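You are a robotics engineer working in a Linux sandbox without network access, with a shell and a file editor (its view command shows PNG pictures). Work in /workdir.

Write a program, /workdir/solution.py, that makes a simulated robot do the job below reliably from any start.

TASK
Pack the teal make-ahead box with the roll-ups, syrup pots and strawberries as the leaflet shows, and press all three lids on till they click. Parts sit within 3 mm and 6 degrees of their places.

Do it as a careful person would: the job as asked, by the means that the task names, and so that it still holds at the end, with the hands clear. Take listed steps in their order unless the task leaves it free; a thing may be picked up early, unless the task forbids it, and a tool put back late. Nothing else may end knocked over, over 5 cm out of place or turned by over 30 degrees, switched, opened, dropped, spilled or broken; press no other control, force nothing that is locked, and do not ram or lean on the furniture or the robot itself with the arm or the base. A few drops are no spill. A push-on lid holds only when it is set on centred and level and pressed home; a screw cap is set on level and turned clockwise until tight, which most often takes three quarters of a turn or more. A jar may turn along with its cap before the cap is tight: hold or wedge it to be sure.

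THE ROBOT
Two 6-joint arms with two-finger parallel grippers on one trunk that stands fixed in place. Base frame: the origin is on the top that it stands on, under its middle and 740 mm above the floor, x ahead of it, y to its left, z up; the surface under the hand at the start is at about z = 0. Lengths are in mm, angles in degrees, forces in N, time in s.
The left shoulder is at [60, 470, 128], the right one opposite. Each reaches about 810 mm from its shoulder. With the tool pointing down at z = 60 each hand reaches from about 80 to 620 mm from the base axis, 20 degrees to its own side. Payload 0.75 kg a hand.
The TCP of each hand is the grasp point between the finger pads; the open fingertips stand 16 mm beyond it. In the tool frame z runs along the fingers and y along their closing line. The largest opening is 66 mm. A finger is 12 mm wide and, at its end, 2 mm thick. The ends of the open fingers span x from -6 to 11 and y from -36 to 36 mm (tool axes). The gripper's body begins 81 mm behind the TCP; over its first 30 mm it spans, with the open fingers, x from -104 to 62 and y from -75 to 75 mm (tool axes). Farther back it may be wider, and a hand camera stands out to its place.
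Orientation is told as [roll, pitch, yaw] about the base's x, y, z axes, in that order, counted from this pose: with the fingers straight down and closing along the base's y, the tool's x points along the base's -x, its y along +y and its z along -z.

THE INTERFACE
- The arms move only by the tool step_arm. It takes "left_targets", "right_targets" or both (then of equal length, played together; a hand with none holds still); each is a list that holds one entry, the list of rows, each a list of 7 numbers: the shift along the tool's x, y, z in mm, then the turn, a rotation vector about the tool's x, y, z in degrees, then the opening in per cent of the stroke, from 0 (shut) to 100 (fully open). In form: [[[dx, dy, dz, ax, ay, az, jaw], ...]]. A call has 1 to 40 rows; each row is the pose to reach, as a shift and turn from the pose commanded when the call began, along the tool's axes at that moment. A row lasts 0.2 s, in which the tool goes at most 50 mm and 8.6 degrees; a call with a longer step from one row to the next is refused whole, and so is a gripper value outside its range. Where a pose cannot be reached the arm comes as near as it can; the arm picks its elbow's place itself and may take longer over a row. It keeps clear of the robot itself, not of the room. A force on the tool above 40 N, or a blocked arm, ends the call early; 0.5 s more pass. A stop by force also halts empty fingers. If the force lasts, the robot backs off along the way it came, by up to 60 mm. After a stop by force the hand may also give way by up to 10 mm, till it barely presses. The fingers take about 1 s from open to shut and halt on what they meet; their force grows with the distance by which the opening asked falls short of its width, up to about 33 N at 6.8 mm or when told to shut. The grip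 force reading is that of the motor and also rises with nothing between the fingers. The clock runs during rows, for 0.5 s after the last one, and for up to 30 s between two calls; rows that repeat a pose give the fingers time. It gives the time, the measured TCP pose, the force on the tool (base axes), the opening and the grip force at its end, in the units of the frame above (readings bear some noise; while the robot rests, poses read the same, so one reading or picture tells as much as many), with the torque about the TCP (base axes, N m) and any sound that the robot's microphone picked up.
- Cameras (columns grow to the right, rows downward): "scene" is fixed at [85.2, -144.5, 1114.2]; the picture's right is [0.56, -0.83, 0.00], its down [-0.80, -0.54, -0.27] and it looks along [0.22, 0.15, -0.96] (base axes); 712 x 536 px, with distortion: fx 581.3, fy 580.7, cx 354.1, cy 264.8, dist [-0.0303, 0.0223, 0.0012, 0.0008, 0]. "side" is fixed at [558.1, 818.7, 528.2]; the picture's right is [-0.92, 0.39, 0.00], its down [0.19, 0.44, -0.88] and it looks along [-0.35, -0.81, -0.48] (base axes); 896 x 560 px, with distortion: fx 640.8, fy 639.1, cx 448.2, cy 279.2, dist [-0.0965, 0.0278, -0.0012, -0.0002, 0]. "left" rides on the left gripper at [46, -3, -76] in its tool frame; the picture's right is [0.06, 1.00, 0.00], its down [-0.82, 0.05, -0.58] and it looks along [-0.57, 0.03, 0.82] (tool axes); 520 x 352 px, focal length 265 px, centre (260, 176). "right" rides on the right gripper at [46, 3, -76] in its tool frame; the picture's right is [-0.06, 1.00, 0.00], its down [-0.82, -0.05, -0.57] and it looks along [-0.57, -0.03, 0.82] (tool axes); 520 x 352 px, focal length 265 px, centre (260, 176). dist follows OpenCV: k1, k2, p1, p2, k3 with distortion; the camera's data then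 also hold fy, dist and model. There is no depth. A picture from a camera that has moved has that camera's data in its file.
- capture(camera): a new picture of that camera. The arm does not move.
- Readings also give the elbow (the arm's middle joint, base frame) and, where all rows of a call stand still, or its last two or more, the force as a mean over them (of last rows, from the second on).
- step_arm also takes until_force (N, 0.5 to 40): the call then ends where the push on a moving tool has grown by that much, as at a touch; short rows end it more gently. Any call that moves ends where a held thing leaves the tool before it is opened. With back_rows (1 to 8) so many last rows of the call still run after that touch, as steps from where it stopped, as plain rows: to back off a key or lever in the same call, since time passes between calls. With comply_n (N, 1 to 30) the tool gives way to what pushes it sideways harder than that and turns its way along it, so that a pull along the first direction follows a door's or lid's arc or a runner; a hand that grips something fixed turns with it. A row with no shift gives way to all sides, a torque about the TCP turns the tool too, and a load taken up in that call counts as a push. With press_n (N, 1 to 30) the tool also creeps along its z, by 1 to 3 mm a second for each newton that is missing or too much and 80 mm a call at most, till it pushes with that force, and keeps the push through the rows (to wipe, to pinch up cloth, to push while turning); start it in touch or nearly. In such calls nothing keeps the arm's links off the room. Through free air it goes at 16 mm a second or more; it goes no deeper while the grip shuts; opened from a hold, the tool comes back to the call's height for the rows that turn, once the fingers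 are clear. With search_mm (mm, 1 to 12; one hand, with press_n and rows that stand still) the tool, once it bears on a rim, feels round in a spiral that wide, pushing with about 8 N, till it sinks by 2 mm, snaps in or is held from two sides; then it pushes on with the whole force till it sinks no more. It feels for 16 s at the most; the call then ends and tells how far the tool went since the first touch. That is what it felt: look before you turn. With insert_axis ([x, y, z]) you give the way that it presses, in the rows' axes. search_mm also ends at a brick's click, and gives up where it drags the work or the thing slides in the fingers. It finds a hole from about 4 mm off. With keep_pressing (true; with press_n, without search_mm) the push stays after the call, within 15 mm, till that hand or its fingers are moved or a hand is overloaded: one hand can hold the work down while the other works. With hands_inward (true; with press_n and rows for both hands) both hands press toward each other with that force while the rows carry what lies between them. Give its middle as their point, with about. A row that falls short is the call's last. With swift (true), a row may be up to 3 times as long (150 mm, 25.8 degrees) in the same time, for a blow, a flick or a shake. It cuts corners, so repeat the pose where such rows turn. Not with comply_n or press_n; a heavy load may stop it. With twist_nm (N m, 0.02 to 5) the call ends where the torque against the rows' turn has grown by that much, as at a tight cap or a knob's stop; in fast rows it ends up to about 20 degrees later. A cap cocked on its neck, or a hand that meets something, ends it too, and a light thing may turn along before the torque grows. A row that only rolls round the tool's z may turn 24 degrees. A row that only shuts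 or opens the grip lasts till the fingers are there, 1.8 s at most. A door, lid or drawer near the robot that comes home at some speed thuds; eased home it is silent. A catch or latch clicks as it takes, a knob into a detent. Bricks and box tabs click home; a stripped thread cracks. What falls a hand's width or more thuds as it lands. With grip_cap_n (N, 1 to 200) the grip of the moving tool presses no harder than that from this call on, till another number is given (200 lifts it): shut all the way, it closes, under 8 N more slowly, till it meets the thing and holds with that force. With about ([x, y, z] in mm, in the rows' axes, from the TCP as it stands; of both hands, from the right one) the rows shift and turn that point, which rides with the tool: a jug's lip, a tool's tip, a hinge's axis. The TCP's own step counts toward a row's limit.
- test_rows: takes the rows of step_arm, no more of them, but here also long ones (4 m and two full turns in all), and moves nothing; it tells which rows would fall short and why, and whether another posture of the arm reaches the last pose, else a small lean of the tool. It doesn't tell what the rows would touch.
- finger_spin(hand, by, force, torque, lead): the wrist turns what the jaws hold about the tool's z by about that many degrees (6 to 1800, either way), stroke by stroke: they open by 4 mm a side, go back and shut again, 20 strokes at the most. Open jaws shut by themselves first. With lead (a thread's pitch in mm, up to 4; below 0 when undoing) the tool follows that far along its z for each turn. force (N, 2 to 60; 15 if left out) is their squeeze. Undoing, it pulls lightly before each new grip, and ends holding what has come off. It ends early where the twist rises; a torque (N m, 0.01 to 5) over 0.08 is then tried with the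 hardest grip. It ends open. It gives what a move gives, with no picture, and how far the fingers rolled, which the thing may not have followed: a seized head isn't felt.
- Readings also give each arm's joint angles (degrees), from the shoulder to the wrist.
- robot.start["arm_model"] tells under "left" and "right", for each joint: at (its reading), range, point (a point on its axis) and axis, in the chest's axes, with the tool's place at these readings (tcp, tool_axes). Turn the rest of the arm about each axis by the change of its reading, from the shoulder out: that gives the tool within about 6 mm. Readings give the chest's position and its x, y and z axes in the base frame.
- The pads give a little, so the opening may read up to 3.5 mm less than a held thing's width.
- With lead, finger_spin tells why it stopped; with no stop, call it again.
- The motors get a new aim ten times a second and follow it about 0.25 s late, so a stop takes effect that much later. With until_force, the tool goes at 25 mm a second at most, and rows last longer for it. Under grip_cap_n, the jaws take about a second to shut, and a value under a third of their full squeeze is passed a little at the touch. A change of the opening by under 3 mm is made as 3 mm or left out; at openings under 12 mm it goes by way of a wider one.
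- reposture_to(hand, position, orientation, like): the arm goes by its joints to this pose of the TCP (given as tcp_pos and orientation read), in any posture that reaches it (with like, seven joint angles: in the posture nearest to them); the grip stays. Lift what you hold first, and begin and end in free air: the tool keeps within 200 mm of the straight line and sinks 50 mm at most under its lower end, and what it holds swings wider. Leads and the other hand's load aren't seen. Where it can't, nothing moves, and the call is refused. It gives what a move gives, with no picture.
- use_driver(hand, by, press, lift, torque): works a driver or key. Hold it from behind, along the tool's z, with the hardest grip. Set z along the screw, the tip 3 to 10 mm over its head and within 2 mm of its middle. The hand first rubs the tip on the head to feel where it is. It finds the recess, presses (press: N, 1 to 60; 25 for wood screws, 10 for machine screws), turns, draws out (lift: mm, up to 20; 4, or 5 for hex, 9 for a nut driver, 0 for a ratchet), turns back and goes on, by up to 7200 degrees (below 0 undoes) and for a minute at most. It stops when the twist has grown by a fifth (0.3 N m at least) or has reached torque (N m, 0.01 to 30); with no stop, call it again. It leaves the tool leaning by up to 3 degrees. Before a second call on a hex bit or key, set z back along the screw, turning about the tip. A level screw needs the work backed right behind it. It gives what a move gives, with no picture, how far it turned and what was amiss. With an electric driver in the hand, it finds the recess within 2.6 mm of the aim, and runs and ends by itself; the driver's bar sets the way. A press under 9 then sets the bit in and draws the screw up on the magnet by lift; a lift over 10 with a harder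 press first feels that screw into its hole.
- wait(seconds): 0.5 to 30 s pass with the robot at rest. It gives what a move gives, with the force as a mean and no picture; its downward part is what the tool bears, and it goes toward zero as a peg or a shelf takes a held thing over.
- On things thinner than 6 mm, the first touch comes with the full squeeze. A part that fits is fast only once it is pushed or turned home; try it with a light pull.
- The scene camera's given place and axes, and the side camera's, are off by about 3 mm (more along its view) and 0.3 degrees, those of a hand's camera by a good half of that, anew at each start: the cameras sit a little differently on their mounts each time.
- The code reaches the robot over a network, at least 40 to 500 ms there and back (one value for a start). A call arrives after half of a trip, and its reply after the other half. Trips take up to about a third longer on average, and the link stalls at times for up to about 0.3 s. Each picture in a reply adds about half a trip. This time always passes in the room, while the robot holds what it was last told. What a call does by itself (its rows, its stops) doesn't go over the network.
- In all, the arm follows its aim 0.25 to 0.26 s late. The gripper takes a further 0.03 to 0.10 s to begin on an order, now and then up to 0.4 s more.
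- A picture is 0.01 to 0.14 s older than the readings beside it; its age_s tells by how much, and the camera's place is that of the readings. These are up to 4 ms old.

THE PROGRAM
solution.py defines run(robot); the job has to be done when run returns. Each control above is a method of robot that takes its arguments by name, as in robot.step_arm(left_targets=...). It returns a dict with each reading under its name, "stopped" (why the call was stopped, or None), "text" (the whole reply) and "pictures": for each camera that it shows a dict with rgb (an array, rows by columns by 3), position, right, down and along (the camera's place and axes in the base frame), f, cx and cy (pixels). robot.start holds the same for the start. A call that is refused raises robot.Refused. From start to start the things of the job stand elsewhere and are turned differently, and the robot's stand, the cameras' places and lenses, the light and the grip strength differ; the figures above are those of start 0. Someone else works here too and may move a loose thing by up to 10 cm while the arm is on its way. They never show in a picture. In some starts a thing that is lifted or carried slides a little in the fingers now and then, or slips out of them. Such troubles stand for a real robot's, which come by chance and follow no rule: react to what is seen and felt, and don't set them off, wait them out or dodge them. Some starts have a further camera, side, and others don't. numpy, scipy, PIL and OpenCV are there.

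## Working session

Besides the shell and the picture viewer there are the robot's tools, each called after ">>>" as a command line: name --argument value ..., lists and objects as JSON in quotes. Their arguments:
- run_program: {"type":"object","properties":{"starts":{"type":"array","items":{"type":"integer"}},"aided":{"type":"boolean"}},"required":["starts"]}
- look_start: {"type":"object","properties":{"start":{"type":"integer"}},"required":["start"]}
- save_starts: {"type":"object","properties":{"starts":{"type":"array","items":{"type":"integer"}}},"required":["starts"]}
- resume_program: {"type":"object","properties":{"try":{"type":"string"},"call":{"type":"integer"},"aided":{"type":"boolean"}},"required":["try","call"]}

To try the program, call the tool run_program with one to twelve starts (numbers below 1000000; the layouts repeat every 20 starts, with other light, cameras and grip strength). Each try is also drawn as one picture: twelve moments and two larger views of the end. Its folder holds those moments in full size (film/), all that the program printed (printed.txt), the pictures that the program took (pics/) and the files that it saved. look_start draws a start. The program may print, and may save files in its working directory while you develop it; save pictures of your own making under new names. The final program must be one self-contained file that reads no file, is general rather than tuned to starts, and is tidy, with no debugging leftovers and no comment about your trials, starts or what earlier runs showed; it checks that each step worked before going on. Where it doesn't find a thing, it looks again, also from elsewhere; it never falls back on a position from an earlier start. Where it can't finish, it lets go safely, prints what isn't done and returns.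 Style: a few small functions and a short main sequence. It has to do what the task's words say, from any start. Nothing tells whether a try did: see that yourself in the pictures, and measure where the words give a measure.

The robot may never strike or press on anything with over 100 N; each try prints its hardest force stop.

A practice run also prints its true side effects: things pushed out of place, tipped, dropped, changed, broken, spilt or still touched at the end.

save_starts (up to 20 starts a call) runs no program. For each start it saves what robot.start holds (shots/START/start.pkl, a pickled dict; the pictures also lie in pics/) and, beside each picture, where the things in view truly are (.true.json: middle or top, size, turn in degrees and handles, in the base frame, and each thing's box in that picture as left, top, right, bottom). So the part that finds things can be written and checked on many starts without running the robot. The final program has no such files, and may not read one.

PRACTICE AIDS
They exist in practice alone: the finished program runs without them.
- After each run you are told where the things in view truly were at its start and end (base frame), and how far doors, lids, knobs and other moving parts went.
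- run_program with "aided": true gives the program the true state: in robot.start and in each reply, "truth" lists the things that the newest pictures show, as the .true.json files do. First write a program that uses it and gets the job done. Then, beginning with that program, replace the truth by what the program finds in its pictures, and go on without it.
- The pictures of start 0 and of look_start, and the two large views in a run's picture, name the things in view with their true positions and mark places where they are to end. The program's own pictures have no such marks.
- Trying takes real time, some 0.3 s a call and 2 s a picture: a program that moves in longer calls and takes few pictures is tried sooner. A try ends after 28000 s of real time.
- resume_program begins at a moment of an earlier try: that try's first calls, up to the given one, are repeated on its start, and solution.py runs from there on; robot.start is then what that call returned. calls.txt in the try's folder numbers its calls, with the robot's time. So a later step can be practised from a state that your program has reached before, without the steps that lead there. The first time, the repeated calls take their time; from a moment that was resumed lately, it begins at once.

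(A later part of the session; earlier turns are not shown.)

```bash
cd /workdir && cat dev/src/c_parts.py dev/src/d_belief.py
```

```text
# ---------------------------------------------------------------- the parts
# A part's origin is the middle of its underside, a roll-up's is on its axis.
# The box's x points to its pot end.

SIGNS = (-1, 1)
TRAY_FLOOR = 4.3


def box_solids():
    solids = wall(rounded(114.8, 93, 6.8, [(-3.2, 0), (0, 3.2), (0, 55.2), (-0.8, 56), (-2.2, 56),
                                           (-3, 55.2), (-3, 0.5)]))
    ring = wall(rounded(21.65, 21.65, 21.65, [(0, 1), (0, 10.9), (-2.15, 10.9), (-2.15, 1)], 4))
    for s in SIGNS:
        solids += [block((17, 58), (s * y - 1.43, s * y + 1.43), (1, 13)) for y in (20.55, 73.55)]
        solids += [block((56.6, 59.4), (s * 19.4, s * 74.7), (1, 13.01))]
        solids += [block((9 + k * 2.6, 9 + k * 5.45), (s * 83.3, s * 91), (1, 42.5)) for k in SIGNS]
        solids += [block((106, 113), (s * 2.6, s * 5.45), (1, 42.5))]
        solids += [piece + (83.5, s * 47, 0) for piece in ring]
    return solids + [block((-112.3, 112.3), (-90.5, 90.5), (0.6, 3))]


def divider_solids(half, ribs):
    plate = np.r_[block((4.7 - half, half - 4.7), (-2, 2), [0]), block((-half, half), (-2, 2), (4.7, 46))]
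    return [plate] + [block((s * 2.6, s * 5.5), (-6, 6), (0.2, 38.5)) for s in SIGNS if ribs]


def rack_solids():
    solids = [block((-54, 54), (-86, 86), (0, 3)), block((-29.8, 29.8), (-1.8, 1.8), (1, 40))]
    for s in SIGNS:
        for k in SIGNS:
            solids += [block((s * 50.9, s * 53.9), (k * 12, k * 79), (1, 12))]
            solids += [block((s * 31.2, s * 36.9), (k * y - 1.85, k * y + 1.85), (1, 15))
                       for y in (10.5, 41.65, 48.6, 79.7)]
    return solids


def roll_solids():
    profile = [(10.7, -47.6), (12.8, -44.8), (12.8, 44.8), (10.7, 47.6)]
    return [lathe(profile)[:, [2, 0, 1]]]


def pot_solids():
    collar = rounded(21.4, 21.4, 21.4, [(0, 26.5), (0, 33), (-1.9, 33), (-1.9, 26.5)], 6)
    return [lathe([(18.3, 0), (19.4, 26.6)])] + wall(collar)


def berry_solids():
    profile = [(7.4, -18.5), (11.1, -17.5), (15.1, -12), (16.6, -5), (15.4, 2), (13.2, 9), (9.7, 16),
               (5.6, 22), (1.5, 23.6)]
    lying = level(-0.5, -0.3, 14.2, -7) @ pose(turn=(0, 24.2, 0))
    return [carried(lying, lathe(profile, 24)[:, [2, 0, 1]])]


def handle_solids():
    return [np.vstack(rounded(34.8, 7.8, 2, [(0, 12), (0, 25.3), (-1.7, 27)], 2))]


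def tray_solids():
    rim = [(-1, 0), (0, 3), (0, 9.5), (-1, 10.5), (-2.5, 10.5), (-3.5, 9.5), (-4, 0.2)]
    return wall(rounded(160, 155, 14, rim)) + [np.vstack(rounded(158, 153, 12, [(0, 0.1), (0, TRAY_FLOOR)]))]


def both_fingers(finger, opening):
    return [(np.array(finger) + (0, opening / 2, 0)) * (1, s, 1) for s in SIGNS]


PAD = (3, 0, 16)          # the middle of the fingertips, in the tool's frame
FINGER_OUTLINE = [(8.75, 0, 16), (-1.5, 0, 16), (23.2, 36.7, -60), (-29.85, 7.9, -62)]
FINGER = np.r_[block((-1.5, 8.75), (0, 1.5), [16]), block((-18, 18), (1, 18.5), [-24]),
               block((-28, 29), (2.5, 26), [-48]), block((-22, 22), (3, 26), [-78])]
HAND = [block((-22, 22), (-75, 75), (-105, -78.5)), block((-35, 25), (-30, 30), (-240, -100)),
        block((-104, -30), (-32, 32), (-150, -101))]
CAMERA = block((30, 70), (-24, 24), (-100, -62))
HAND_SKIN = Shape(HAND + [CAMERA], 25).points


@lru_cache
def hand_shape(opening):
    return Shape(both_fingers(FINGER, opening) + HAND + [CAMERA], 5)


def contrast(more, less, gain):
    """A tint that tells how much the colour channels 'more' outweigh the channels 'less'."""
    def tint(colours):
        a, b = colours[..., more].mean(-1), colours[..., less].mean(-1)
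        return gain * (a - b) / (a + b + 20)
    return tint


def teal(colours):
    return np.clip(contrast([1, 2], [0], 5)(colours), -0.1, 1)


def white(colours):
    return np.log(colours.min(-1) + 20)


def syrupy(colours):
    return white(colours) + 1.2 * RED(colours)


def golden(colours):
    red, green, blue = np.moveaxis(colours, -1, 0)
    return np.clip(np.minimum(WARM(colours), 7.5 * (green - blue) / (abs(red - blue) + 3) - 2.7), -0.3, 2)


def black(colours):
    return np.clip((110 - colours.max(-1)) / 50, 0, 1)


WARM, COOL = contrast([0], [2], 2.5), contrast([2], [0], 4)
RED, YELLOW = contrast([0], [1], 2.5), contrast([1], [2], 2.5)
TEAL_RANGE = ((160, 200), (0.36, 2), (20, 999))
WHITE_RANGE = ((-99, 999), (-1, 0.36), (105, 999))
ROUND, HALVES = range(0, 360, 15), (0, 180)


@dataclass(eq=False)
class Kind:
    """A kind of thing: how it looks, and how it is held."""

    name: str
    count: int
    solids: list
    tint: object              # a function of colour that falls across its silhouette
    colour: tuple             # bounds of hue, saturation and value
    coloured: int = 1         # so many of the first solids show that colour
    clear: tuple = ()         # further solids, which are milky and show no sure outline
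    turns: tuple = HALVES     # the turns about z that leave it the same
    twins: tuple = (0,)       # the turns at which it looks much alike
    holds: tuple = ()         # x, y, z where the fingers may close on it, and the yaw of their closing line from y
    past: float = 0           # how far the fingertips go past that point
    width: float = 0          # between the fingers
    squeeze: float = 200      # N
    leans: tuple = ((0, 0),)  # how the tool may lean, sideways and backward
    soft: bool = False        # it flattens in the grip
    swing: tuple = (0.5, 6, 0.5)    # how far it is apt to turn between the fingers, in the tool's axes
    axes: tuple = (0, 2)      # those of its axes whose direction can be seen

    def __post_init__(self):
        self.shape = Shape(self.solids)
        self.body = Shape([*self.solids, *self.clear]) if self.clear else self.shape
        self.bottom, self.top = self.body.bounds[[0, -1], 2]

    def doubt(self, shift, rise, tilt):
        """A covariance of its pose, with a yaw that moves its ends about as far as the shift."""
        yaw = 0 if self.turns is ROUND else np.degrees(0.8 * shift / abs(self.shape.bounds[:, :2]).max())
        return variances(shift, shift, rise, tilt, tilt, yaw + 0.1)

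    def grips(self):
        """The poses in which the tool can hold it, apart from those that its symmetry gives."""
        spins = HALVES if len(self.turns) == 1 else [0]
        return [level(*hold) @ level(yaw=spin) @ pose(turn=(*lean, 0)) @ DOWN
                @ pose((-PAD[0], 0, self.past - PAD[2]))
                for hold, spin, lean in product(self.holds, spins, self.leans)]

    def fills(self, opening):
        """Whether fingers that have shut to this opening hold it."""
        return max(1.5, self.width - 8) < opening < self.width + 3


TRAY = Kind("tray", 2, tray_solids(), COOL, ((-99, 999), (-1, 0.35), (35, 999)), coloured=16, twins=(0, 90))
BOX = Kind("box", 1, box_solids(), teal, TEAL_RANGE, coloured=16, turns=(0,), twins=HALVES,
           holds=[(-113.3, 0, 42, 90), (-14, 91.5, 42), (-14, -91.5, 42)], past=12, width=3, swing=(3, 3, 1))
LID = Kind("box lid", 1, handle_solids(), teal, TEAL_RANGE,
           clear=[block((-118.5, 118.5), (-96.5, 96.5), (0, 12))],
           holds=[(0, 0, 21)], past=4, width=15.6)
RACK = Kind("rack", 1, rack_solids(), WARM, ((17, 31), (0.5, 2), (90, 999)),
            holds=[(0, 0, 30)], past=10, width=3.6)
LONG = Kind("long divider", 1, divider_solids(88.5, True), white, WHITE_RANGE,
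            holds=[(0, 0, 32)], past=6, width=12)
SHORT = Kind("short divider", 1, divider_solids(50, False), white, WHITE_RANGE,
             holds=[(0, 0, 37)], past=10, width=4)
ROLL = Kind("roll-up", 4, roll_solids(), golden, ((27, 40), (0.56, 2), (40, 999)), axes=(0,),
            holds=[(0, 0, 0)], past=5, width=25.6, squeeze=4, soft=True,
            leans=[(lean, 0) for lean in (0, -11, 11, -17, 17)])
CAP = Kind("pot lid", 2, [lathe([(24.1, 0), (24.1, 10.5)])], YELLOW, ((39, 62), (0.52, 2), (60, 999)),
           turns=ROUND, axes=(2,), holds=[(0, 0, 6)], past=3.5, width=48, squeeze=8,
           leans=[(0, lean) for lean in (0, 12, 24)])
BERRY = Kind("strawberry", 2, berry_solids(), RED, ((-15, 12), (0.5, 2), (30, 999)),
             turns=(0,), twins=range(0, 360, 30), axes=(0,),
             holds=[(0, 0, 11, 90)], past=4.5, width=43, squeeze=5, swing=(1, 0, 1))
POT = Kind("syrup pot", 2, pot_solids(), syrupy, ((10, 29), (0.45, 2), (40, 210)), turns=ROUND, axes=(2,),
           holds=[(0, 0, 29.5)], past=7, width=42, squeeze=8)
KINDS = [TRAY, BOX, LID, RACK, ROLL, CAP, BERRY, LONG, SHORT, POT]


# ---------------------------------------------------------------- what is where

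class Belief:
    """A Kalman filter over the poses of cameras and things and the errors of the arms."""

    def __init__(self):
        self.links, self.doubt = [], np.zeros((0, 0))

    def add(self, link, doubt):
        self.links.append(link)
        self.doubt = block_diag(self.doubt, doubt)
        return slice(len(self.doubt) - len(doubt), len(self.doubt))

    def between(self, camera, thing):
        """The thing's pose in the camera, its slopes in the filter's state, and its covariance."""
        place = thing.place()
        J = thing.slopes(place) - camera.slopes(place)
        T = inv(camera.place()) @ place
        shake = adjoint(inv(T)) @ variances(0.2, 0.2, 0.3, 0.05, 0.05, 0.05) @ adjoint(inv(T)).T
        misfit = variances(*[norm(T[:3, 3]) / 1200] * 3, 0.1, 0.1, 0.1)
        return T, J, J @ self.doubt @ J.T + shake + misfit

    def update(self, camera, thing, fit):
        so_far = np.zeros(len(self.doubt))
        for _ in range(3):
            T, J, spread = self.between(camera, thing)
            gain = self.doubt @ J.T @ inv(np.eye(6) + fit.information @ spread)
            total = gain @ (fit.information @ (twist(inv(T) @ fit.pose) + J @ so_far) + fit.pull)
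            for link in self.links:
                link.correct((total - so_far)[link.span])
            so_far = total
        self.doubt -= gain @ fit.information @ J @ self.doubt
        self.doubt = (self.doubt + self.doubt.T) / 2


class Link:
    """A frame with an uncertain pose, fixed in the room or riding on a parent link."""

    def __init__(self, belief, T, doubt, parent=None):
        self.belief, self.pose, self.parent = belief, T, parent
        self.span = belief.add(self, doubt)

    def place(self):
        return self.parent.place() @ self.pose if self.parent else self.pose

    def ancestors(self):
        return [self.parent, *self.parent.ancestors()] if self.parent else []

    def own_slopes(self):
        return np.eye(6)

    def slopes(self, frame):
        """How a frame that rides on this link moves with the filter's state."""
        J = self.parent.slopes(frame) if self.parent else np.zeros((6, len(self.belief.doubt)))
        J[:, self.span] = adjoint(inv(frame) @ self.place()) @ self.own_slopes()
        return J

    def correct(self, step):
        self.pose = nudged(self.pose, step)

    def loosen(self, doubt):
        self.belief.doubt[self.span, self.span] += doubt

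    def restart(self, T, doubt, parent=None):
        self.pose, self.parent = T, parent
        self.belief.doubt[self.span] = self.belief.doubt[:, self.span] = 0
        self.loosen(doubt)
```

```bash
cd /workdir && cat dev/src/e_arm.py dev/src/f_room.py
```

```text
# ---------------------------------------------------------------- the arms

SHOULDERS = {"left": (60, 470, 128), "right": (60, -470, 128)}
JOINTS = [((0, 0, 0), 2), ((0, 0, 0), 1), ((59.55, 0, 300), 1),
          ((0, 0, 200), 2), ((0, 0, 100), 1), ((0, 0, 104.8), 2)]
MASSES = [(0.8, (0, 0, 0)), (0.8, (20, 0, 210)), (0.32, (0, 0, 105)),
          (0.41, (0, 0, 50)), (0.12, (0, 0, 45)), (0.8, (10, 0, 0))]
WRIST = 199.8             # from the wrist's middle to the TCP
STROKE = 66


class Setback(Exception):
    """A step went wrong."""


def joint_frames(side, angles):
    """The frames of the six joints, and last that of the tool."""
    frames = [pose(SHOULDERS[side])]
    for angle, (offset, axis) in zip(angles, JOINTS):
        frames.append(frames[-1] @ pose(offset, np.eye(3)[axis] * angle))
    return frames[1:] + [frames[-1] @ pose((0, 0, 95))]


def wrist_of(side, tool):
    return tool[:3, 3] - WRIST * tool[:3, 2] - SHOULDERS[side]


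def joint_angles(side, tool):
    wrist = wrist_of(side, tool)
    upper, fore, crank = np.hypot(59.55, 300), 300, np.arctan2(59.55, 300)
    bend = np.arccos(np.clip((wrist @ wrist - upper ** 2 - fore ** 2) / (2 * upper * fore), -1, 1))
    waist = np.arctan2(wrist[1], wrist[0])
    shoulder = (np.arctan2(norm(wrist[:2]), wrist[2]) - crank
                - np.arctan2(fore * np.sin(bend), upper + fore * np.cos(bend)))
    forearm = Rotation.from_euler("ZY", [waist, shoulder + bend + crank]).as_matrix()
    hand = Rotation.from_matrix(forearm.T @ tool[:3, :3]).as_euler("ZYZ")
    return np.degrees([waist, shoulder, bend + crank, *hand])


def gravity_torques(frames):
    centres = np.array([carried(frame, centre) for frame, (_, centre) in zip(frames, MASSES)])
    weights = np.outer([mass for mass, _ in MASSES], (0, 0, -9.81e-3))
    return np.array([frames[j][:3, axis] @ np.cross(centres[j:] - frames[j][:3, 3], weights[j:]).sum(0)
                     for j, (_, axis) in enumerate(JOINTS)])


class Arm(Link):
    """An arm whose link is its tool's true pose.

    Its errors are six joint offsets, three joints' sag under gravity and its base's shift.
    It commands each joint ahead of its goal by what friction will hold back.
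    """

    def __init__(self, robot, side, belief):
        self.robot, self.side = robot, side
        self.errors = np.r_[np.zeros(6), -0.06, -0.08, -0.2, np.zeros(3)]
        super().__init__(belief, None, variances(1.5, 1.5, 1.5, 3, 2, 2.5, 0.05, 0.08, 0.2, 2, 1.5, 1.8))
        self.read(robot.start)
        self.mount = inv(self.read_pose) @ View(robot.start["pictures"][side]).told_pose
        self.aim, self.jaw, self.clicked = self.read_pose, STROKE, False
        self.way = np.zeros(6)                      # how each joint turned last, from -1 to 1
        self.friction = np.array([0.08, 0.25, 0.45, 0.18, 0.2, 0.16])
        self.lag_doubt = np.array([variances(1, s) for s in (0.04, 0.25, 0.15, 0.05, 0.06, 0.05)])

    def read(self, reply):
        turn = Rotation.from_euler("xyz", reply[self.side + "_orientation"], degrees=True)
        self.opening = reply[self.side + "_opening"]
        self.take_reading(pose(reply[self.side + "_tcp_pos"], turn.as_rotvec(degrees=True)) @ DOWN)

    def take_reading(self, tool):
        self.read_pose, self.angles = tool, joint_angles(self.side, tool)
        self.torques = gravity_torques(joint_frames(self.side, self.angles))
        self.correct(0)

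    def bias(self, torques):
        return self.errors[:6] + np.r_[0, self.errors[6:9], 0, 0] * torques

    def correct(self, step):
        self.errors = self.errors + step
        self.frames = joint_frames(self.side, self.angles + self.bias(self.torques))
        self.pose = pose(self.errors[9:]) @ self.frames[-1]

    def own_slopes(self):
        back = inv(self.frames[-1])
        turns = np.array([adjoint(back @ frame)[:, 3 + axis]
                          for frame, (_, axis) in zip(self.frames, JOINTS)]).T
        return np.c_[turns, (turns * self.torques)[:, 1:4], adjoint(back)[:, :3]]

    def readings_for(self, tool):
        """The joint readings at which the tool truly has this pose, and the torques there."""
        angles = joint_angles(self.side, pose(-self.errors[9:]) @ tool)
        torques = gravity_torques(joint_frames(self.side, angles))
        return angles - self.bias(torques), torques

    def strain(self, tool):
        """Grows as a pose comes nearer to the arm's limits, the trunk or a side wall; 1 is too near."""
        angles = self.readings_for(tool)[0]
        frames, shoulder = joint_frames(self.side, angles), SHOULDERS[self.side]
        knuckles = carried(frames[-1], block((-28, 28), (-58, 58), [-50]))
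        return max((norm(wrist_of(self.side, tool)) - 400) / 200,
                   (170 - norm((knuckles - shoulder)[:, :2], axis=1).min()) / 66,
                   (105 - norm(carried(tool, HAND_SKIN)[:, :2], axis=1).min()) / 50,
                   (abs(carried(frames[1], (0, 0, 300))[1]) - abs(shoulder[1])) / 110,
                   (angles[4] - 60) / 62, abs(angles[3]) / 150, abs(angles[5]) / 168)

    def lead(self, torques):
        sag = np.array([0, 0.45 - 0.15 * torques[1], -0.3, 0, 0, 0])
        return sag + self.way * (self.friction + [0, 0.08 * abs(torques[1]), 0, 0, 0, 0])

    def learn_lag(self, travel):
        """After a free move: corrects the friction and what the robot is taken to aim at."""
        aimed = joint_angles(self.side, self.aim)
        for j, miss in enumerate(aimed - self.angles - self.lead(self.torques)):
            doubt, slopes = self.lag_doubt[j], np.array([1, self.way[j]])
            doubt[0, 0] += 0.08 ** 2 + (0.3 * min(travel / 200, 1)) ** 2 + 25 * (abs(miss) > 1.2)
            gain = doubt @ slopes / (slopes @ doubt @ slopes + 0.13 ** 2)
            doubt -= np.outer(gain, slopes @ doubt)
            aimed[j] -= gain[0] * miss
            self.friction[j] += gain[1] * miss
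        self.aim = joint_frames(self.side, aimed)[-1]

    def route(self, goals, pace):
        """Tool poses along straight lines through the goals, turning the way the wrist can."""
        here, poses = self.pose, []
        for goal in goals:
            spin = wrap(heading(goal) - heading(here))
            a, b = joint_angles(self.side, here), joint_angles(self.side, goal)
            spin += 360 * np.round(((b[0] - b[5]) - (a[0] - a[5]) - spin) / 360)
            lean = twist(inv(level(yaw=spin) @ here) @ goal)[3:]
            shift = goal[:3, 3] - here[:3, 3]
            n = int(max(norm(shift) / pace, (abs(spin) + norm(lean)) / 6)) + 1
            for part in np.arange(1, n + 1) / n:
                between = level(yaw=spin * part) @ here @ pose(turn=lean * part)
                between[:3, 3] = here[:3, 3] + shift * part
                poses.append(between)
            here = goal
        return poses

    def send(self, aims, **options):
        """Commands these poses one after the other, in as many calls as it takes."""
        steps = []
        for last, aim in zip([self.aim] + aims, aims):
            step = twist(inv(last) @ aim)
            n = int(max(norm(step[:3]) / 48, norm(step[3:]) / 8.3)) + 1
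            steps += [nudged(last, step * k / n) for k in range(1, n + 1)]
        for k in range(0, len(steps), 40):
            rows = [[*twist(inv(self.aim) @ aim).tolist(), 100 * self.jaw / STROKE] for aim in steps[k:k + 40]]
            try:
                reply = self.robot.step_arm(**{self.side + "_targets": [rows]}, **options)
            except self.robot.Refused as reason:
                raise Setback(reason) from reason
            self.read(reply)
            self.clicked |= any(word in str(reply.get("heard")) for word in ("snap", "click"))
            self.aim = self.read_pose if reply["stopped"] else steps[k:k + 40][-1]
            if reply["stopped"]:
                raise Setback(reply["stopped"])

    def move(self, *goals, pace=30, touch=False, **options):
        """Takes the tool through these true poses; with touch, it may be held up on the way."""
        start, last, aims = self.pose, self.angles, []
        for tool in self.route(goals, pace):
            angles, torques = self.readings_for(tool)
            self.way, last = np.clip(self.way + (angles - last) / 0.1, -1, 1), angles
            aims.append(joint_frames(self.side, angles + self.lead(torques))[-1])
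        self.send(aims + aims[-1:], **options)
        travel = norm(twist(inv(start) @ self.pose) * (1, 1, 1, 2, 2, 2))
        self.loosen(variances(*[0.02] * 6, 0, 0, 0, 0.1, 0.1, 0.1) * travel / 100)
        if not touch:
            self.learn_lag(travel)

    def miss(self, goal):
        return self.pose[:3, 3] - goal[:3, 3]

    def travel(self, goal, height=100, **options):
        """Goes to a pose, crossing the table no lower than this height."""
        z = max(height, min(self.pose[2, 3], goal[2, 3]))
        self.move(*[raised(T, z - T[2, 3]) for T in (self.pose, goal) if T[2, 3] < z - 3], goal, **options)
        if norm(self.miss(goal)) > 6:
            self.move(goal, **options)
        if norm(self.miss(goal)) > 10:
            raise Setback(f"the {self.side} hand falls short")

    def draw_back(self, distance):
        """Backs out of a contact along the tool's axis, and finds out what the robot then aims at."""
        self.send([self.aim @ pose((0, 0, -distance * part / 6)) for part in (1, 2, 3, 4, 5, 6, 6)])
        self.way[1:3] = -1
        self.learn_lag(300)

    def set_jaw(self, jaw, **options):
        self.jaw = float(np.clip(jaw, 0, STROKE))
        self.send([self.aim] * 2, **options)

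    def viewpoint(self, target, yaw, slant, distance):
        """The tool pose whose camera looks at a point along the heading yaw, slant off the plumb line."""
        camera = level(*target, yaw) @ pose(turn=(0, -slant, 0)) @ pose((0, 0, distance))
        return camera @ pose(turn=(0, 23, 0)) @ DOWN @ pose(-self.mount[:3, 3])

    def overview(self, target, swerve=0, slant=30, distance=320):
        """An easy viewpoint on a point, about this far round from the line from the shoulder to it."""
        x, y, _ = np.subtract(target, SHOULDERS[self.side])
        yaw = np.degrees(np.arctan2(y, x)) + swerve
        return min((self.viewpoint(target, yaw + more, slant, distance) for more in (0, -30, 30, -70, 70)),
                   key=lambda tool: max(self.strain(tool), 0.8))

    def park(self):
        out = np.sign(SHOULDERS[self.side][1])
        self.travel(level(250, 490 * out, 250, -50 * out) @ DOWN)


# ---------------------------------------------------------------- looking

Shot = namedtuple("Shot", "camera view hands")


class Thing(Link):
    def __init__(self, belief, kind):
        super().__init__(belief, level(300), np.zeros((6, 6)))
        self.kind, self.shape, self.known = kind, kind.shape, False
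        self.slacks = []          # covariances of what may befall it unseen, the likeliest first
        self.rough = False        # only the scene camera has told its place
        self.origin = None        # where it was taken from
        self.spurned = []         # the tool poses that have failed to fetch it

    def rest(self, place, doubt, parent=None):
        """Takes it to stand free at about this place in the room."""
        self.restart(inv(parent.place()) @ place if parent else place, doubt, parent)
        self.shape, self.slacks = self.kind.shape, [self.kind.doubt(5, 0, 0)]
        if self.kind is not BOX:
            self.slacks.append(self.kind.doubt(5, 4, 5))

    def lose(self):
        self.rest(self.place(), np.zeros((6, 6)))
        self.known = False

    def span_z(self):
        """The heights of its lowest and its highest point."""
        heights = carried(self.place(), np.vstack(self.kind.body.corners))[:, 2]
        return heights.min(), heights.max()

    def overlaps(self, place, other):
        """Whether at this place its middle would be within another thing's bounds."""
        if self in other.ancestors() or other.kind is TRAY and self.kind is not TRAY:
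            return False
        middle = carried(inv(other.place()) @ place, self.shape.bounds.mean(0))
        return (abs(middle - other.kind.body.bounds.mean(0)) < np.ptp(other.kind.body.bounds, axis=0) / 2 + 5).all()

    def hold(self, arm, grip):
        """Takes it to be centred between the fingers, which have closed at about this grip."""
        kind, pinch = self.kind, adjoint(grip @ pose(PAD) @ level(z=-self.kind.past))
        off = twist(inv(arm.place()) @ self.place() @ grip) * (1, 0, 1, 0, 1, 0)
        doubt = variances(0.7, 0.2, 0.7, 0.4, 1, 0.3 if kind.squeeze > 10 else 1)
        self.restart(nudged(np.eye(4), off) @ inv(grip), pinch @ doubt @ pinch.T, arm)
        self.slacks = [pinch @ variances(3, 0.3, 3, *kind.swing) @ pinch.T]
        if kind.soft:
            flat, turn = (arm.opening + 0.5) / kind.width, grip[:3, :3]
            self.shape = Shape([solid @ turn * (1, flat, flat ** -0.5) @ turn.T for solid in kind.solids])


class Room:
    """The robot, its cameras and the things round it."""

    def __init__(self, robot):
        self.robot, self.belief = robot, Belief()
        self.arms = {side: Arm(robot, side, self.belief) for side in SHOULDERS}
        self.cameras = {side: Link(self.belief, arm.mount, variances(2, 2, 2.5, 0.25, 0.25, 0.25), arm)
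                        for side, arm in self.arms.items()}
        self.cameras["scene"] = Link(self.belief, View(robot.start["pictures"]["scene"]).told_pose,
                                     variances(0, 0, 10, 0, 0, 0))
        self.things = [Thing(self.belief, kind) for kind in KINDS for _ in range(kind.count)]
        self.box = next(thing for thing in self.things if thing.kind is BOX)

    def other(self, arm):
        return next(other for other in self.arms.values() if other is not arm)

    def load(self, arm):
        return next((thing for thing in self.things if thing.parent is arm), None)

    def clicked(self):
        return any(arm.clicked for arm in self.arms.values())

    def known(self, but=None):
        return [thing for thing in self.things if thing.known and thing is not but]

    def capture(self, name):
        view = View(self.robot.capture(camera=name)["pictures"][name])
        if name in self.arms:
            self.arms[name].take_reading(view.told_pose @ inv(self.arms[name].mount))
        hands = [(arm, Shape(both_fingers(FINGER, arm.opening) + HAND, 100)) for arm in self.arms.values()]
        return Shot(self.cameras[name], view, hands)

    def calibrate_mount(self, side):
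        """The open fingers show how a hand's camera sits on its mount."""
        arm, shot = self.arms[side], self.capture(side)
        fingers = Link(self.belief, np.eye(4), np.zeros((6, 6)), arm)
        T, _, doubt = self.belief.between(shot.camera, fingers)
        fit = match(shot.view, Shape(both_fingers(FINGER_OUTLINE, arm.opening)), black, T, doubt)
        if fit and fit.share > 0.6:
            self.belief.update(shot.camera, fingers, fit)

    def fit(self, shot, thing, slack=0):
        back = inv(shot.camera.place())
        covers = [(other.kind.body, back @ other.place(), 0.7) for other in self.known(but=thing)]
        covers += [(shape, back @ arm.place(), 1.0) for arm, shape in shot.hands]
        T, _, doubt = self.belief.between(shot.camera, thing)
        return match(shot.view, thing.shape, thing.kind.tint, T, doubt + slack, covers)

    def measure(self, shot, thing, slacks=()):
        """True if a thing is seen, False if it is missing, None if it is out of view.

        It is taken to have moved within one of the slacks only if that fits clearly better.
        """
        best, taken = self.fit(shot, thing), 0
        if best is None:
            return None
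        seen = best.share > 0.55 and best.surprise < 20
        for slack in slacks:
            fit = self.fit(shot, thing, slack)
            if fit and fit.share > 0.62 and fit.score > best.score + (0.08 if seen else -0.03):
                best, taken, seen = fit, slack, True
        if seen:
            thing.loosen(taken + thing.rough * thing.kind.doubt(30, 0, 0))
            thing.rough = False
            self.belief.update(shot.camera, thing, best)
        return seen

    def look(self, name, *focus):
        """Measures what a camera sees and seeks the lost things in focus; tells what was seen."""
        shot, seen = self.capture(name), {}
        order = sorted(self.known(), key=lambda thing: (thing.kind is not BOX, thing in focus[-1:], thing not in focus))
        for thing in order:
            if name in self.arms and thing.kind is not TRAY:
                slacks = thing.slacks if thing in focus[-1:] else thing.slacks[:thing in focus]
                seen[thing] = self.measure(shot, thing, slacks)
        for kind in KINDS:
            lost = [thing for thing in focus if thing.kind is kind and not thing.known]
            places = likely_places(shot.view, shot.camera.place(), kind) if lost else []
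            for thing in lost:
                seen[thing] = self.seek(shot, thing, places)
        return seen

    def floor(self, x, y):
        """The height of the tray or table at a point."""
        trays = [thing for thing in self.known() if thing.kind is TRAY]
        on_tray = any(TRAY.shape.gap(carried(inv(tray.place()), [(x, y, 2)])) < 0 for tray in trays)
        return TRAY_FLOOR * on_tray

    def clearance(self, shape, T, but):
        """How near a shape at T comes to the things in the room."""
        gaps = [15]
        for thing in self.known(but):
            body, there = thing.kind.body, inv(thing.place()) @ T
            if but not in thing.ancestors():
                gaps += [body.gap(carried(there, shape.points)), shape.gap(carried(inv(there), body.points))]
        return min(gaps)

    def seek(self, shot, thing, places):
        """Tries a lost thing at each of these places and keeps the one that fits best."""
        kind, last, found = thing.kind, thing.place(), []
        doubt = kind.doubt(5, 2.5 if kind is ROLL else 0.4, 0.2)
        for x, y, yaw in places:
            z = self.floor(x, y) * (1.7 if kind is ROLL else 1) - kind.bottom
            thing.rest(level(x, y, z, yaw), doubt)
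            fit = self.fit(shot, thing)
            if fit and max(fit.share, fit.score) > 0.55:
                place = upright(shot.camera.place() @ fit.pose, z)
                if not any(thing.overlaps(place, other) for other in self.known()):
                    found.append((fit.score, place, fit))
        if not found:
            thing.rest(last, doubt)
            return False
        _, place, fit = max(found, key=lambda entry: entry[0])
        thing.rest(place, doubt)
        thing.known, thing.rough = True, kind is not BOX
        if shot.camera.parent:
            self.measure(shot, thing)
        return True
```

```bash
cd /workdir && cat dev/src/g_job.py; cat dev/dbg.py
```

```text
# ---------------------------------------------------------------- finding

STATIONS = [(x, y, 10) for x, y in product((380, 200), (-340, -110, 110, 340))]


def visit(room, arm, target, *focus, **view):
    """Looks at a point with a hand's camera, the other hand being out of the way."""
    other, tool = room.other(arm), arm.overview(target, **view)
    if apart(other.pose, tool) < 280 and not room.load(other):
        other.park()
    arm.jaw = STROKE
    arm.travel(tool)
    room.look(arm.side, *focus)


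def find(room, thing):
    """Seeks a lost thing: where it was, then from above, then all over the table."""
    last = (*thing.place()[:2, 3], 10)
    free = [arm for arm in room.arms.values() if not room.load(arm)]
    for target in [last, None, *sorted(STATIONS, key=lambda station: norm(np.subtract(station, last)))]:
        if thing.known:
            return
        if target:
            visit(room, min(free, key=lambda arm: arm.strain(arm.overview(target))), target, thing)
        else:
            for arm in free:
                arm.park()
            room.look("scene", thing)
    if not thing.known:
        raise Setback(f"the {thing.kind.name} is nowhere to be seen")


def survey(room):
    """Finds the things and calibrates each arm by looking at them from several sides."""
    for arm in room.arms.values():
        arm.park()
        room.calibrate_mount(arm.side)
    room.look("scene", *room.things)
    find(room, room.box)
    for arm in room.arms.values():
        middle = carried(room.box.place(), (0, 0, 30))
        for swerve, slant, distance in ((0, 35, 320), (-40, 42, 290), (40, 42, 290)):
            visit(room, arm, middle, room.box, swerve=swerve, slant=slant, distance=distance)
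        visit(room, arm, middle * (1, 1, 0) + np.multiply(SHOULDERS[arm.side], (0, 0.65, 0)))
        arm.park()


# ---------------------------------------------------------------- planning

CARRY = 68                # how high the underside of a carried thing is


@dataclass(eq=False)
class Seat:
    """Where a part belongs, on the part in the seat base or else on the table."""

    kind: Kind
    base: object
    pose: np.ndarray
    meet: float           # from this far above it, the part may touch something
    drop: float = -1      # this far above it, the part is let go
    play: float = 3       # how far it may lie off sideways
    snaps: bool = False
    thing: Thing = None
    tries: int = 0
    done: bool = False

    def place(self):
        return upright(self.base.thing.place(), 0) @ self.pose if self.base else self.pose

    def bases(self):
        return [*self.base.bases(), self.base.thing] if self.base else []

    def jostle(self):
        """Allows for what it stands on having been nudged."""
        for base in self.bases():
            base.loosen(base.kind.doubt(0.8, 0, 0))

    def tool(self, turn, height=0):
        """The pose of the tool that holds the part here."""
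        return raised(self.place() @ level(yaw=turn) @ inv(self.thing.pose), height)

    def offset(self):
        """How far the part is off: sideways, upward at its highest end, and in angle."""
        kind, T = self.kind, inv(self.place()) @ self.thing.place()
        cosine = max(min(level(yaw=turn)[:3, k] @ T[:3, k] for k in kind.axes) for turn in kind.turns)
        ends = kind.shape.bounds[-1, :2] * (1, 2 in kind.axes)
        return np.array([norm(T[:2, 3]), T[2, 3] + abs(T[2, :2]) @ ends, np.degrees(np.arccos(min(cosine, 1)))])

    def filled(self):
        return (self.offset() < np.add((self.play, 3.5, 4.5), np.multiply((0.2, 0, 0.3), self.tries))).all()


def free_spot(room):
    """The place for the box, clear of other things, where both hands reach it best."""
    slab = Shape([BOX.shape.bounds], 8)
    spots = [level(x, y, 0, -90) for x, y in product(range(175, 330, 10), range(-65, 130, 10))]
    return min(spots, key=lambda spot: apart(spot, level(195, 5)) - 20 * min(room.clearance(slab, spot, room.box), 15))


def elbow_room(room, thing, tool, jaw):
    """How near the hand comes to the neighbours of a thing."""
    return room.clearance(hand_shape(round(jaw)), tool, thing)


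def jaw_for(room, thing, tool):
    """The widest opening round a thing that its neighbours allow."""
    jaws = np.minimum(thing.kind.width + np.array([16, 12, 9, 6, 4]), STROKE)
    gaps = np.array([elbow_room(room, thing, tool, jaw) for jaw in jaws])
    return jaws[np.argmax(gaps >= min(2, gaps.max() - 0.3))]


def awkwardness(room, arm, thing, tool):
    strain = max(arm.strain(tool), arm.strain(raised(tool, 65)))
    if strain > 1.3:
        return 10 * strain
    gaps = np.array([elbow_room(room, thing, tool, thing.kind.width + more) for more in (-2, 7)])
    return strain ** 4 + (np.maximum(5 - gaps, 0) ** 2).sum() / 60


def swerve_cost(arm, A, B):
    """A small cost for how far the wrist rolls between two tool poses."""
    return abs(joint_angles(arm.side, A)[5] - joint_angles(arm.side, B)[5]) / 1500


def plan(room, seat):
    """The arm and the grip that suit both where the part is and where it goes."""
    thing, options = seat.thing, []
    for arm, grip in product(room.arms.values(), seat.kind.grips()):
        grips = [level(yaw=turn) @ grip for turn in seat.kind.turns]
        ends = [(awkwardness(room, arm, thing, seat.place() @ grip), seat.place() @ grip) for grip in grips]
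        ends = sorted(ends, key=lambda end: end[0])[:4]
        for grip in grips:
            tool = upright(thing.place()) @ grip
            cost = awkwardness(room, arm, thing, tool) + min(c + swerve_cost(arm, tool, end) for c, end in ends)
            cost += apart(tool, arm.pose) / 2000 + swerve_cost(arm, arm.pose, tool) / 2
            cost += 0.3 * sum(norm(twist(inv(tool) @ failed)) < 20 for failed in thing.spurned)
            options.append((cost, arm, grip))
    return min(options, key=lambda option: option[0])[1:]


# ---------------------------------------------------------------- handling

def backed(tool, height):
    """The tool drawn back along its axis till its tips are at least this high."""
    return tool @ pose((0, 0, max(0, height - carried(tool, PAD)[2]) / tool[2, 2]))


def watch(room, arm, seat, busy=None):
    """Posts a hand where it sees a seat from the side, or parks it if the other one is busy there."""
    post = arm.viewpoint((*seat.place()[:2, 3], 50), -110 * np.sign(SHOULDERS[arm.side][1]), 55, 350)
    arm.jaw = STROKE
    if busy is not None and apart(post, busy) < 200:
        arm.park()
    elif norm(arm.miss(post)) > 25:
        arm.travel(post)


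def inspect(room, arms, *things):
    """Measures things with these hands' cameras; gives those that are seen."""
    looks = [room.look(arm.side, *things) for arm in arms]
    return {thing for thing in things if any(seen.get(thing) for seen in looks)}


def insist(thing, seen):
    """A thing that is not among the seen ones is lost."""
    if thing not in seen:
        thing.lose()
        raise Setback(f"the {thing.kind.name} is not where it was")


def approach(room, arm, seat, grip):
    """Brings the open hand over a part and measures it."""
    thing = seat.thing
    hover = backed(upright(thing.place()) @ grip, thing.span_z()[1] + 85)
    watch(room, room.other(arm), seat, hover)
    arm.jaw = STROKE
    arm.travel(min(hover @ pose((35, 0, 0)), hover, key=lambda tool: max(arm.strain(tool), 0.9)))
    things = [*seat.bases(), thing] if thing.parent else [thing]
    seen = inspect(room, [arm], *things)
    if not thing.parent:
        insist(thing, seen)
    arm.move(backed(upright(thing.place()) @ grip, max(CARRY, thing.span_z()[1] + 18)))
    insist(thing, seen | inspect(room, [arm, room.other(arm)] if thing.parent else [arm], *things))


def take(room, arm, thing, grip):
    """Closes the hand on the thing below it and lifts it a little."""
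    tool = upright(thing.place()) @ grip
    thing.spurned.append(tool)
    arm.set_jaw(jaw_for(room, thing, tool))
    arm.move(backed(tool, thing.span_z()[1] + 5), pace=8, until_force=15)
    arm.move(tool, pace=5, touch=True, until_force=15)
    if norm(arm.miss(tool)) > 4.5:
        raise Setback(f"the fingers do not get round the {thing.kind.name}")
    arm.set_jaw(0, grip_cap_n=thing.kind.squeeze)
    if not thing.kind.fills(arm.opening):
        raise Setback(f"the fingers have missed the {thing.kind.name}")
    thing.spurned.pop()
    thing.origin = upright(thing.place())
    thing.hold(arm, grip)
    arm.move(raised(arm.pose, 25), pace=6, touch=True)
    room.look(arm.side, thing)


def wiggle(arm, goal, radius):
    """Circles the tips round a goal, by the wrist alone."""
    angles = np.arange(1, 13) * np.pi / 5
    sizes = np.degrees(radius / 240) * np.r_[0.5, np.ones(9), 0.5, 0]
    turns = sizes[:, None] * np.c_[np.sin(angles), np.cos(angles), 2 * np.sin(1.5 * angles)]
    arm.move(*[goal @ pose((0, 0, -WRIST)) @ pose(turn=turn) @ pose((0, 0, WRIST)) for turn in turns], touch=True)


def carry(room, arm, seat):
    """Brings the part in a hand just over its seat; gives the turn in which it will go in."""
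    thing, arms = seat.thing, [room.other(arm), arm]
    turn = min(seat.kind.turns, key=lambda turn: awkwardness(room, arm, thing, seat.tool(turn))
               + swerve_cost(arm, arm.pose, seat.tool(turn)))
    top = CARRY - seat.pose[2, 3] - seat.kind.bottom
    arm.move(raised(arm.pose, max(0, CARRY - thing.span_z()[0])), pace=10, touch=True)
    arm.move(seat.tool(turn, top), pace=15)
    watch(room, arms[0], seat)
    insist(room.box, inspect(room, arms, *seat.bases(), thing))
    for height in (seat.meet + 14, seat.meet + 4):
        arm.move(seat.tool(turn, min(height, top)), pace=6)
    inspect(room, arms, *seat.bases(), thing)
    return turn


def insert(room, arm, seat, turn):
    """Lowers the part in a hand into its seat, wiggling it where it catches."""
    thing, arms = seat.thing, [room.other(arm), arm]
    arm.move(seat.tool(turn, seat.meet + 2), pace=3, touch=True)
    for radius in (0, 1, 1.8, 2.6, 3.4):
        goal = seat.tool(turn, max(seat.meet - 5.5, seat.drop))
        if radius:
            wiggle(arm, goal, radius)
        else:
            arm.move(goal, pace=3, touch=True)
        seat.jostle()
        inspect(room, arms, *seat.bases(), thing)
        if seat.offset()[1] < seat.meet - 2.5:
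            arm.move(seat.tool(turn, seat.drop), pace=4, touch=True)
            return
    raise Setback(f"the {seat.kind.name} does not go in")


def let_go(room, arm, thing, z, base=None):
    """Opens the fingers round a thing, which settles at about the height z, and draws them back."""
    arm.set_jaw(jaw_for(room, thing, arm.pose))
    doubt = BOX.doubt(3, 0.3, 0.15) if thing is room.box else thing.kind.doubt(1.2, 0.8, 0.8)
    thing.rest(upright(thing.place(), z), doubt, base)
    arm.move(backed(arm.pose, max(CARRY, thing.span_z()[1] + 18)), pace=8, touch=True)


def press(room, arm, seat):
    """Presses on the middle of a lid with the shut fingers, harder and harder till it clicks."""
    lid = seat.thing
    tools = [level(*carried(lid.place(), (0, 0, lid.kind.top)), yaw) @ DOWN @ pose(-np.array(PAD)) for yaw in ROUND]
    tool = min(tools, key=lambda tool: max(arm.strain(tool), 0.7) + swerve_cost(arm, arm.pose, tool)
               - elbow_room(room, lid, tool, 8) / 50)
    arm.jaw = 8
    arm.move(backed(tool, lid.span_z()[1] + 40))
    arm.move(raised(tool, 4), pace=6)
    arm.move(raised(tool, -3), pace=3, touch=True)
    for force in (20, 26, 30):
        if not arm.clicked:
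            arm.send([arm.aim] * 25, press_n=force)
    arm.draw_back(80)
    seat.jostle()


def recover(room):
    """After a setback: notes what has left the fingers, and gets the empty hands clear."""
    for arm in room.arms.values():
        thing = room.load(arm)
        if thing:
            arm.set_jaw(0)
            if thing.kind.fills(arm.opening):
                continue
            thing.lose()
        if carried(arm.pose, PAD)[2] < CARRY + 30:
            if arm.jaw == 0:
                arm.set_jaw(arm.opening + 9)
            arm.draw_back(70)


def attempt(room, seat):
    """Takes the next step toward filling a seat."""
    thing = seat.thing
    find(room, room.box)
    find(room, thing)
    arm = thing.parent
    if not isinstance(arm, Arm):
        arm, grip = plan(room, seat)
        approach(room, arm, seat, grip)
        if seat.filled():
            if seat.snaps and not room.clicked():
                press(room, arm, seat)
            seat.done = not seat.snaps or room.clicked()
            if seat.done:
                return
            arm, grip = plan(room, seat)
            approach(room, arm, seat, grip)
        take(room, arm, thing, grip)
    seat.tries += 1
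    insert(room, arm, seat, carry(room, arm, seat))
    let_go(room, arm, thing, seat.pose[2, 3], seat.base and seat.base.thing)
    seat.jostle()


def fill(room, seat, taken):
    """Gets a part that isn't taken into a seat, trying again after setbacks."""
    spare = [thing for thing in room.things if thing.kind is seat.kind and thing not in taken]
    seat.thing = min(spare, key=lambda thing: (not thing.known, apart(thing.place(), seat.place())))
    for arm in room.arms.values():
        arm.clicked = False
    for _ in range(10):
        try:
            attempt(room, seat)
        except Setback as trouble:
            print("Setback:", trouble)
            recover(room)
        if seat.done:
            return
    raise Setback(f"the {seat.kind.name} could not be put in place")


# ---------------------------------------------------------------- the job

def leaflet():
    """The seats in the leaflet's order."""
    box = Seat(BOX, None, level(), 10, play=15)
    rack = Seat(RACK, box, level(-54, 0, 4.3), 51.7, play=1.8)
    pots = [Seat(POT, box, level(83.5, y, 4.4), 6.6) for y in (47, -47)]
    return [box, Seat(LONG, box, level(9, 0, 4, 90), 38.5), Seat(SHORT, box, level(61.5, 0, 4), 38.5), rack,
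            *[Seat(ROLL, rack, level(0, y, 20.5), 9, drop=1) for y in (64.15, -64.15, 26.1, -26.1)],
            *pots, *[Seat(CAP, pot, level(z=30.8), 6.2, snaps=True) for pot in pots],
            *[Seat(BERRY, box, level(36.8, y, 4, 90), 9, drop=3, play=2) for y in (47, -47)],
            Seat(LID, box, level(z=49), 7, play=6, snaps=True)]


def finish(room):
    """Sets down whatever is still held where it was taken from, and parks the hands."""
    for arm in room.arms.values():
        thing = room.load(arm)
        try:
            if thing:
                arm.travel(thing.origin @ inv(thing.pose), arm.pose[2, 3] + CARRY - thing.span_z()[0], pace=10, touch=True)
                let_go(room, arm, thing, thing.origin[2, 3])
            arm.park()
        except Setback as trouble:
            print("Setback:", trouble)


def run(robot):
    room, seats = Room(robot), leaflet()
    try:
        survey(room)
        seats[0].pose = free_spot(room)
        for seat in seats:
            fill(room, seat, [other.thing for other in seats])
    except Setback as trouble:
        print("Stopped:", trouble)
    finish(room)
    undone = [seat.kind.name for seat in seats if not seat.done]
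    print("Not done: " + ", ".join(undone) if undone else "The box is packed and its three lids have clicked.")


# ================================================================ development only
import os, pickle, time, builtins, traceback
np.set_printoptions(precision=2, suppress=True, linewidth=200)
NAMES = {'make-ahead box': BOX, 'long divider': LONG, 'short divider': SHORT, 'roll-up rack': RACK, 'french toast roll-up': ROLL,
         'syrup pot': POT, 'syrup pot lid': CAP, 'garnish strawberry': BERRY, 'make-ahead box lid': LID}
DBG = dict(n=0, log=[], fits=[], truth=None, room=None, calls=0, reply=None)
LOGF = open(os.environ.get('TRACE', 'trace.txt'), 'w')
def say(*a, **k): builtins.print(*a, file=LOGF, **k); LOGF.flush()
def print(*a): builtins.print(*a); say('\nPRINT', *a)
def truth_of(r):
    t = r.get('truth')
    return None if t is None else (t['things'] if isinstance(t, dict) else t)
def true_pose(t):
    k = NAMES[t['name']]
    return level(t['centre'][0], t['centre'][1], t['centre'][2] - (k.top + k.bottom) / 2, t['yaw'])
def show(T): return '(%.1f %.1f %.1f | %.1f tilt %.1f)' % (*T[:3, 3], heading(T), np.degrees(np.arccos(min(1, abs(T[2, 2])))))
def packed(r):
    r = dict(r); r['pictures'] = {n: {**p, 'rgb': cv2.imencode('.png', p['rgb'][:, :, ::-1])[1]} for n, p in r.get('pictures', {}).items()}
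    return r
class Spy:
    def __init__(s, r): s.r = r; s.Refused = r.Refused; s.start = r.start; DBG['log'].append(dict(kind='start', r=packed(r.start)))
    def step_arm(s, **k):
        DBG['calls'] += 1; DBG['reply'] = r = s.r.step_arm(**k); DBG['log'].append(dict(kind='step', k=k, r=packed(r))); return r
    def capture(s, camera):
        DBG['calls'] += 1; r = s.r.capture(camera=camera); DBG['truth'] = truth_of(r); q = packed(r); DBG['pic'] = q['pictures'][camera]
        DBG['log'].append(dict(kind='capture', camera=camera, r=q)); return r
_send = Arm.send
def send(self, aims, **o):
    try: _send(self, aims, **o)
    finally:
        r = DBG['reply']; s = self.side
        extra = [l for l in r['text'].split('\n') if l and not l.startswith(('left_', 'right_', 'chest', 'clock', 'stops so far', 'left joints', 'right joints'))]
        say(f"\n  #{DBG['calls']} t={r['clock']:.0f} {s[0]} {show(self.pose)} o{self.opening} F{r[s + '_contact_force']} g{r[s + '_grasp_force']}", o or '', r['stopped'] or '', extra or '', end='')
        DBG['log'].append(dict(kind='move', side=s, r={k: v for k, v in r.items() if k not in ('pictures', 'truth')}, aim=self.aim, way=self.way.copy(), pose=self.pose))
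Arm.send = send
_move = Arm.move
def move(self, *goals, **o):
    _move(self, *goals, **o); say(' miss', self.miss(goals[-1]).round(1), end=''); DBG['log'][-1]['goal'] = goals[-1]; DBG['log'][-1]['opt'] = o
Arm.move = move
_measure = Room.measure
_fit = Room.fit
def fit(self, *a):
    f = _fit(self, *a); DBG.setdefault('each', []).append(f); return f
Room.fit = fit
def measure(self, shot, thing, slacks=()):
    DBG['each'] = []; before = thing.place(); ok = _measure(self, shot, thing, slacks)
    each = ' '.join('-' if f is None else '%.2f/%.2f/%.0f' % (f.share, f.score, f.surprise) for f in DBG['each'])
    if ok is not None or slacks: DBG['fits'].append((thing, ok, twist(inv(before) @ thing.place()), each if slacks or not ok else ''))
    return ok
Room.measure = measure
_look = Room.look
def look(self, name, *a, **k):
    DBG['fits'] = []; t0 = time.process_time(); lost = [t for t in a if not t.known]; out = _look(self, name, *a, **k); DBG['n'] += 1
    cam = self.cameras[name]; txt = []
    for thing, ok, d, focus in DBG['fits']:
        s = f"{thing.kind.name}{'' if ok else ' NO' if ok is not None else ' HIDDEN'}" + (f' <{focus}>' if focus else '')
        if abs(d).max() > 1.2: s += ' d' + str(d.round(1))
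        c = [true_pose(t) for t in DBG['truth'] or [] if NAMES.get(t['name']) is thing.kind]
        if c and ok:
            P = thing.place(); T = min(c, key=lambda T: norm(T[:3, 3] - P[:3, 3])); e = P[:3, 3] - T[:3, 3]
            y = 0 if thing.kind.turns is ROUND else wrap(heading(P) - heading(T), 360 / len(thing.kind.turns))
            if abs(e).max() > 3 or abs(y) > 2.5: s += ' ERR(%.1f %.1f %.1f|%.1f)' % (*e, y)
        if s != thing.kind.name: txt.append(s)
    txt += [f"SOUGHT {t.kind.name} {show(t.place()) if t.known else 'MISSING'}" for t in lost]
    say(f"\nLOOK {DBG['n']} #{DBG['calls']} {name} {time.process_time() - t0:.1f}s:", '; '.join(txt), end='')
    jpg = DBG['pic']['rgb']
    DBG['log'].append(dict(kind='look', n=DBG['n'], name=name, png=jpg, pic={k: v for k, v in DBG['pic'].items() if k != 'rgb'}, cam=cam.place(), truth=DBG['truth'],
                           things=[(t.kind.name, t.place(), t.parent.side if isinstance(t.parent, Arm) else None, {f[0]: f[1] for f in DBG['fits']}.get(t)) for t in self.known()],
                           arms={s: (a.place(), a.opening, a.angles, a.errors, self.cameras[s].pose) for s, a in self.arms.items()}))
    return out
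Room.look = look
def _wrap(name):
    f = globals()[name]
    def g(*a, **k):
        say(f"\n-- {name}", *[x.kind.name for x in a if isinstance(x, (Seat, Thing))], *[x.side for x in a if isinstance(x, Arm)], end='')
        return f(*a, **k)
    globals()[name] = g
for _n in ('fill', 'approach', 'take', 'carry', 'insert', 'let_go', 'press', 'recover'): _wrap(_n)
_filled = Seat.filled
def filled(self):
    ok = _filled(self); say(f"\nCHECK {self.kind.name} {ok} offset {self.offset()} tries {self.tries} rel {twist(inv(self.place()) @ self.thing.place()).round(1)}", end='')
    B = [true_pose(t) for t in DBG['truth'] or [] if t['name'] == 'make-ahead box']
    c = [t for t in DBG['truth'] or [] if NAMES.get(t['name']) is self.kind]
    if B and c and self.base and self.tries:
        t = min(c, key=lambda t: norm(t['centre'] - self.thing.place()[:3, 3])); say(' TRUE in box', show(inv(B[0]) @ true_pose(t)), t['tilt'], end='')
    return ok
Seat.filled = filled
_run = run
def run(robot):
    try: _run(Spy(robot))
    except Exception: print(traceback.format_exc())
    finally: pickle.dump(DBG['log'], open(os.environ.get('LOG', 'log.pkl'), 'wb'))
```

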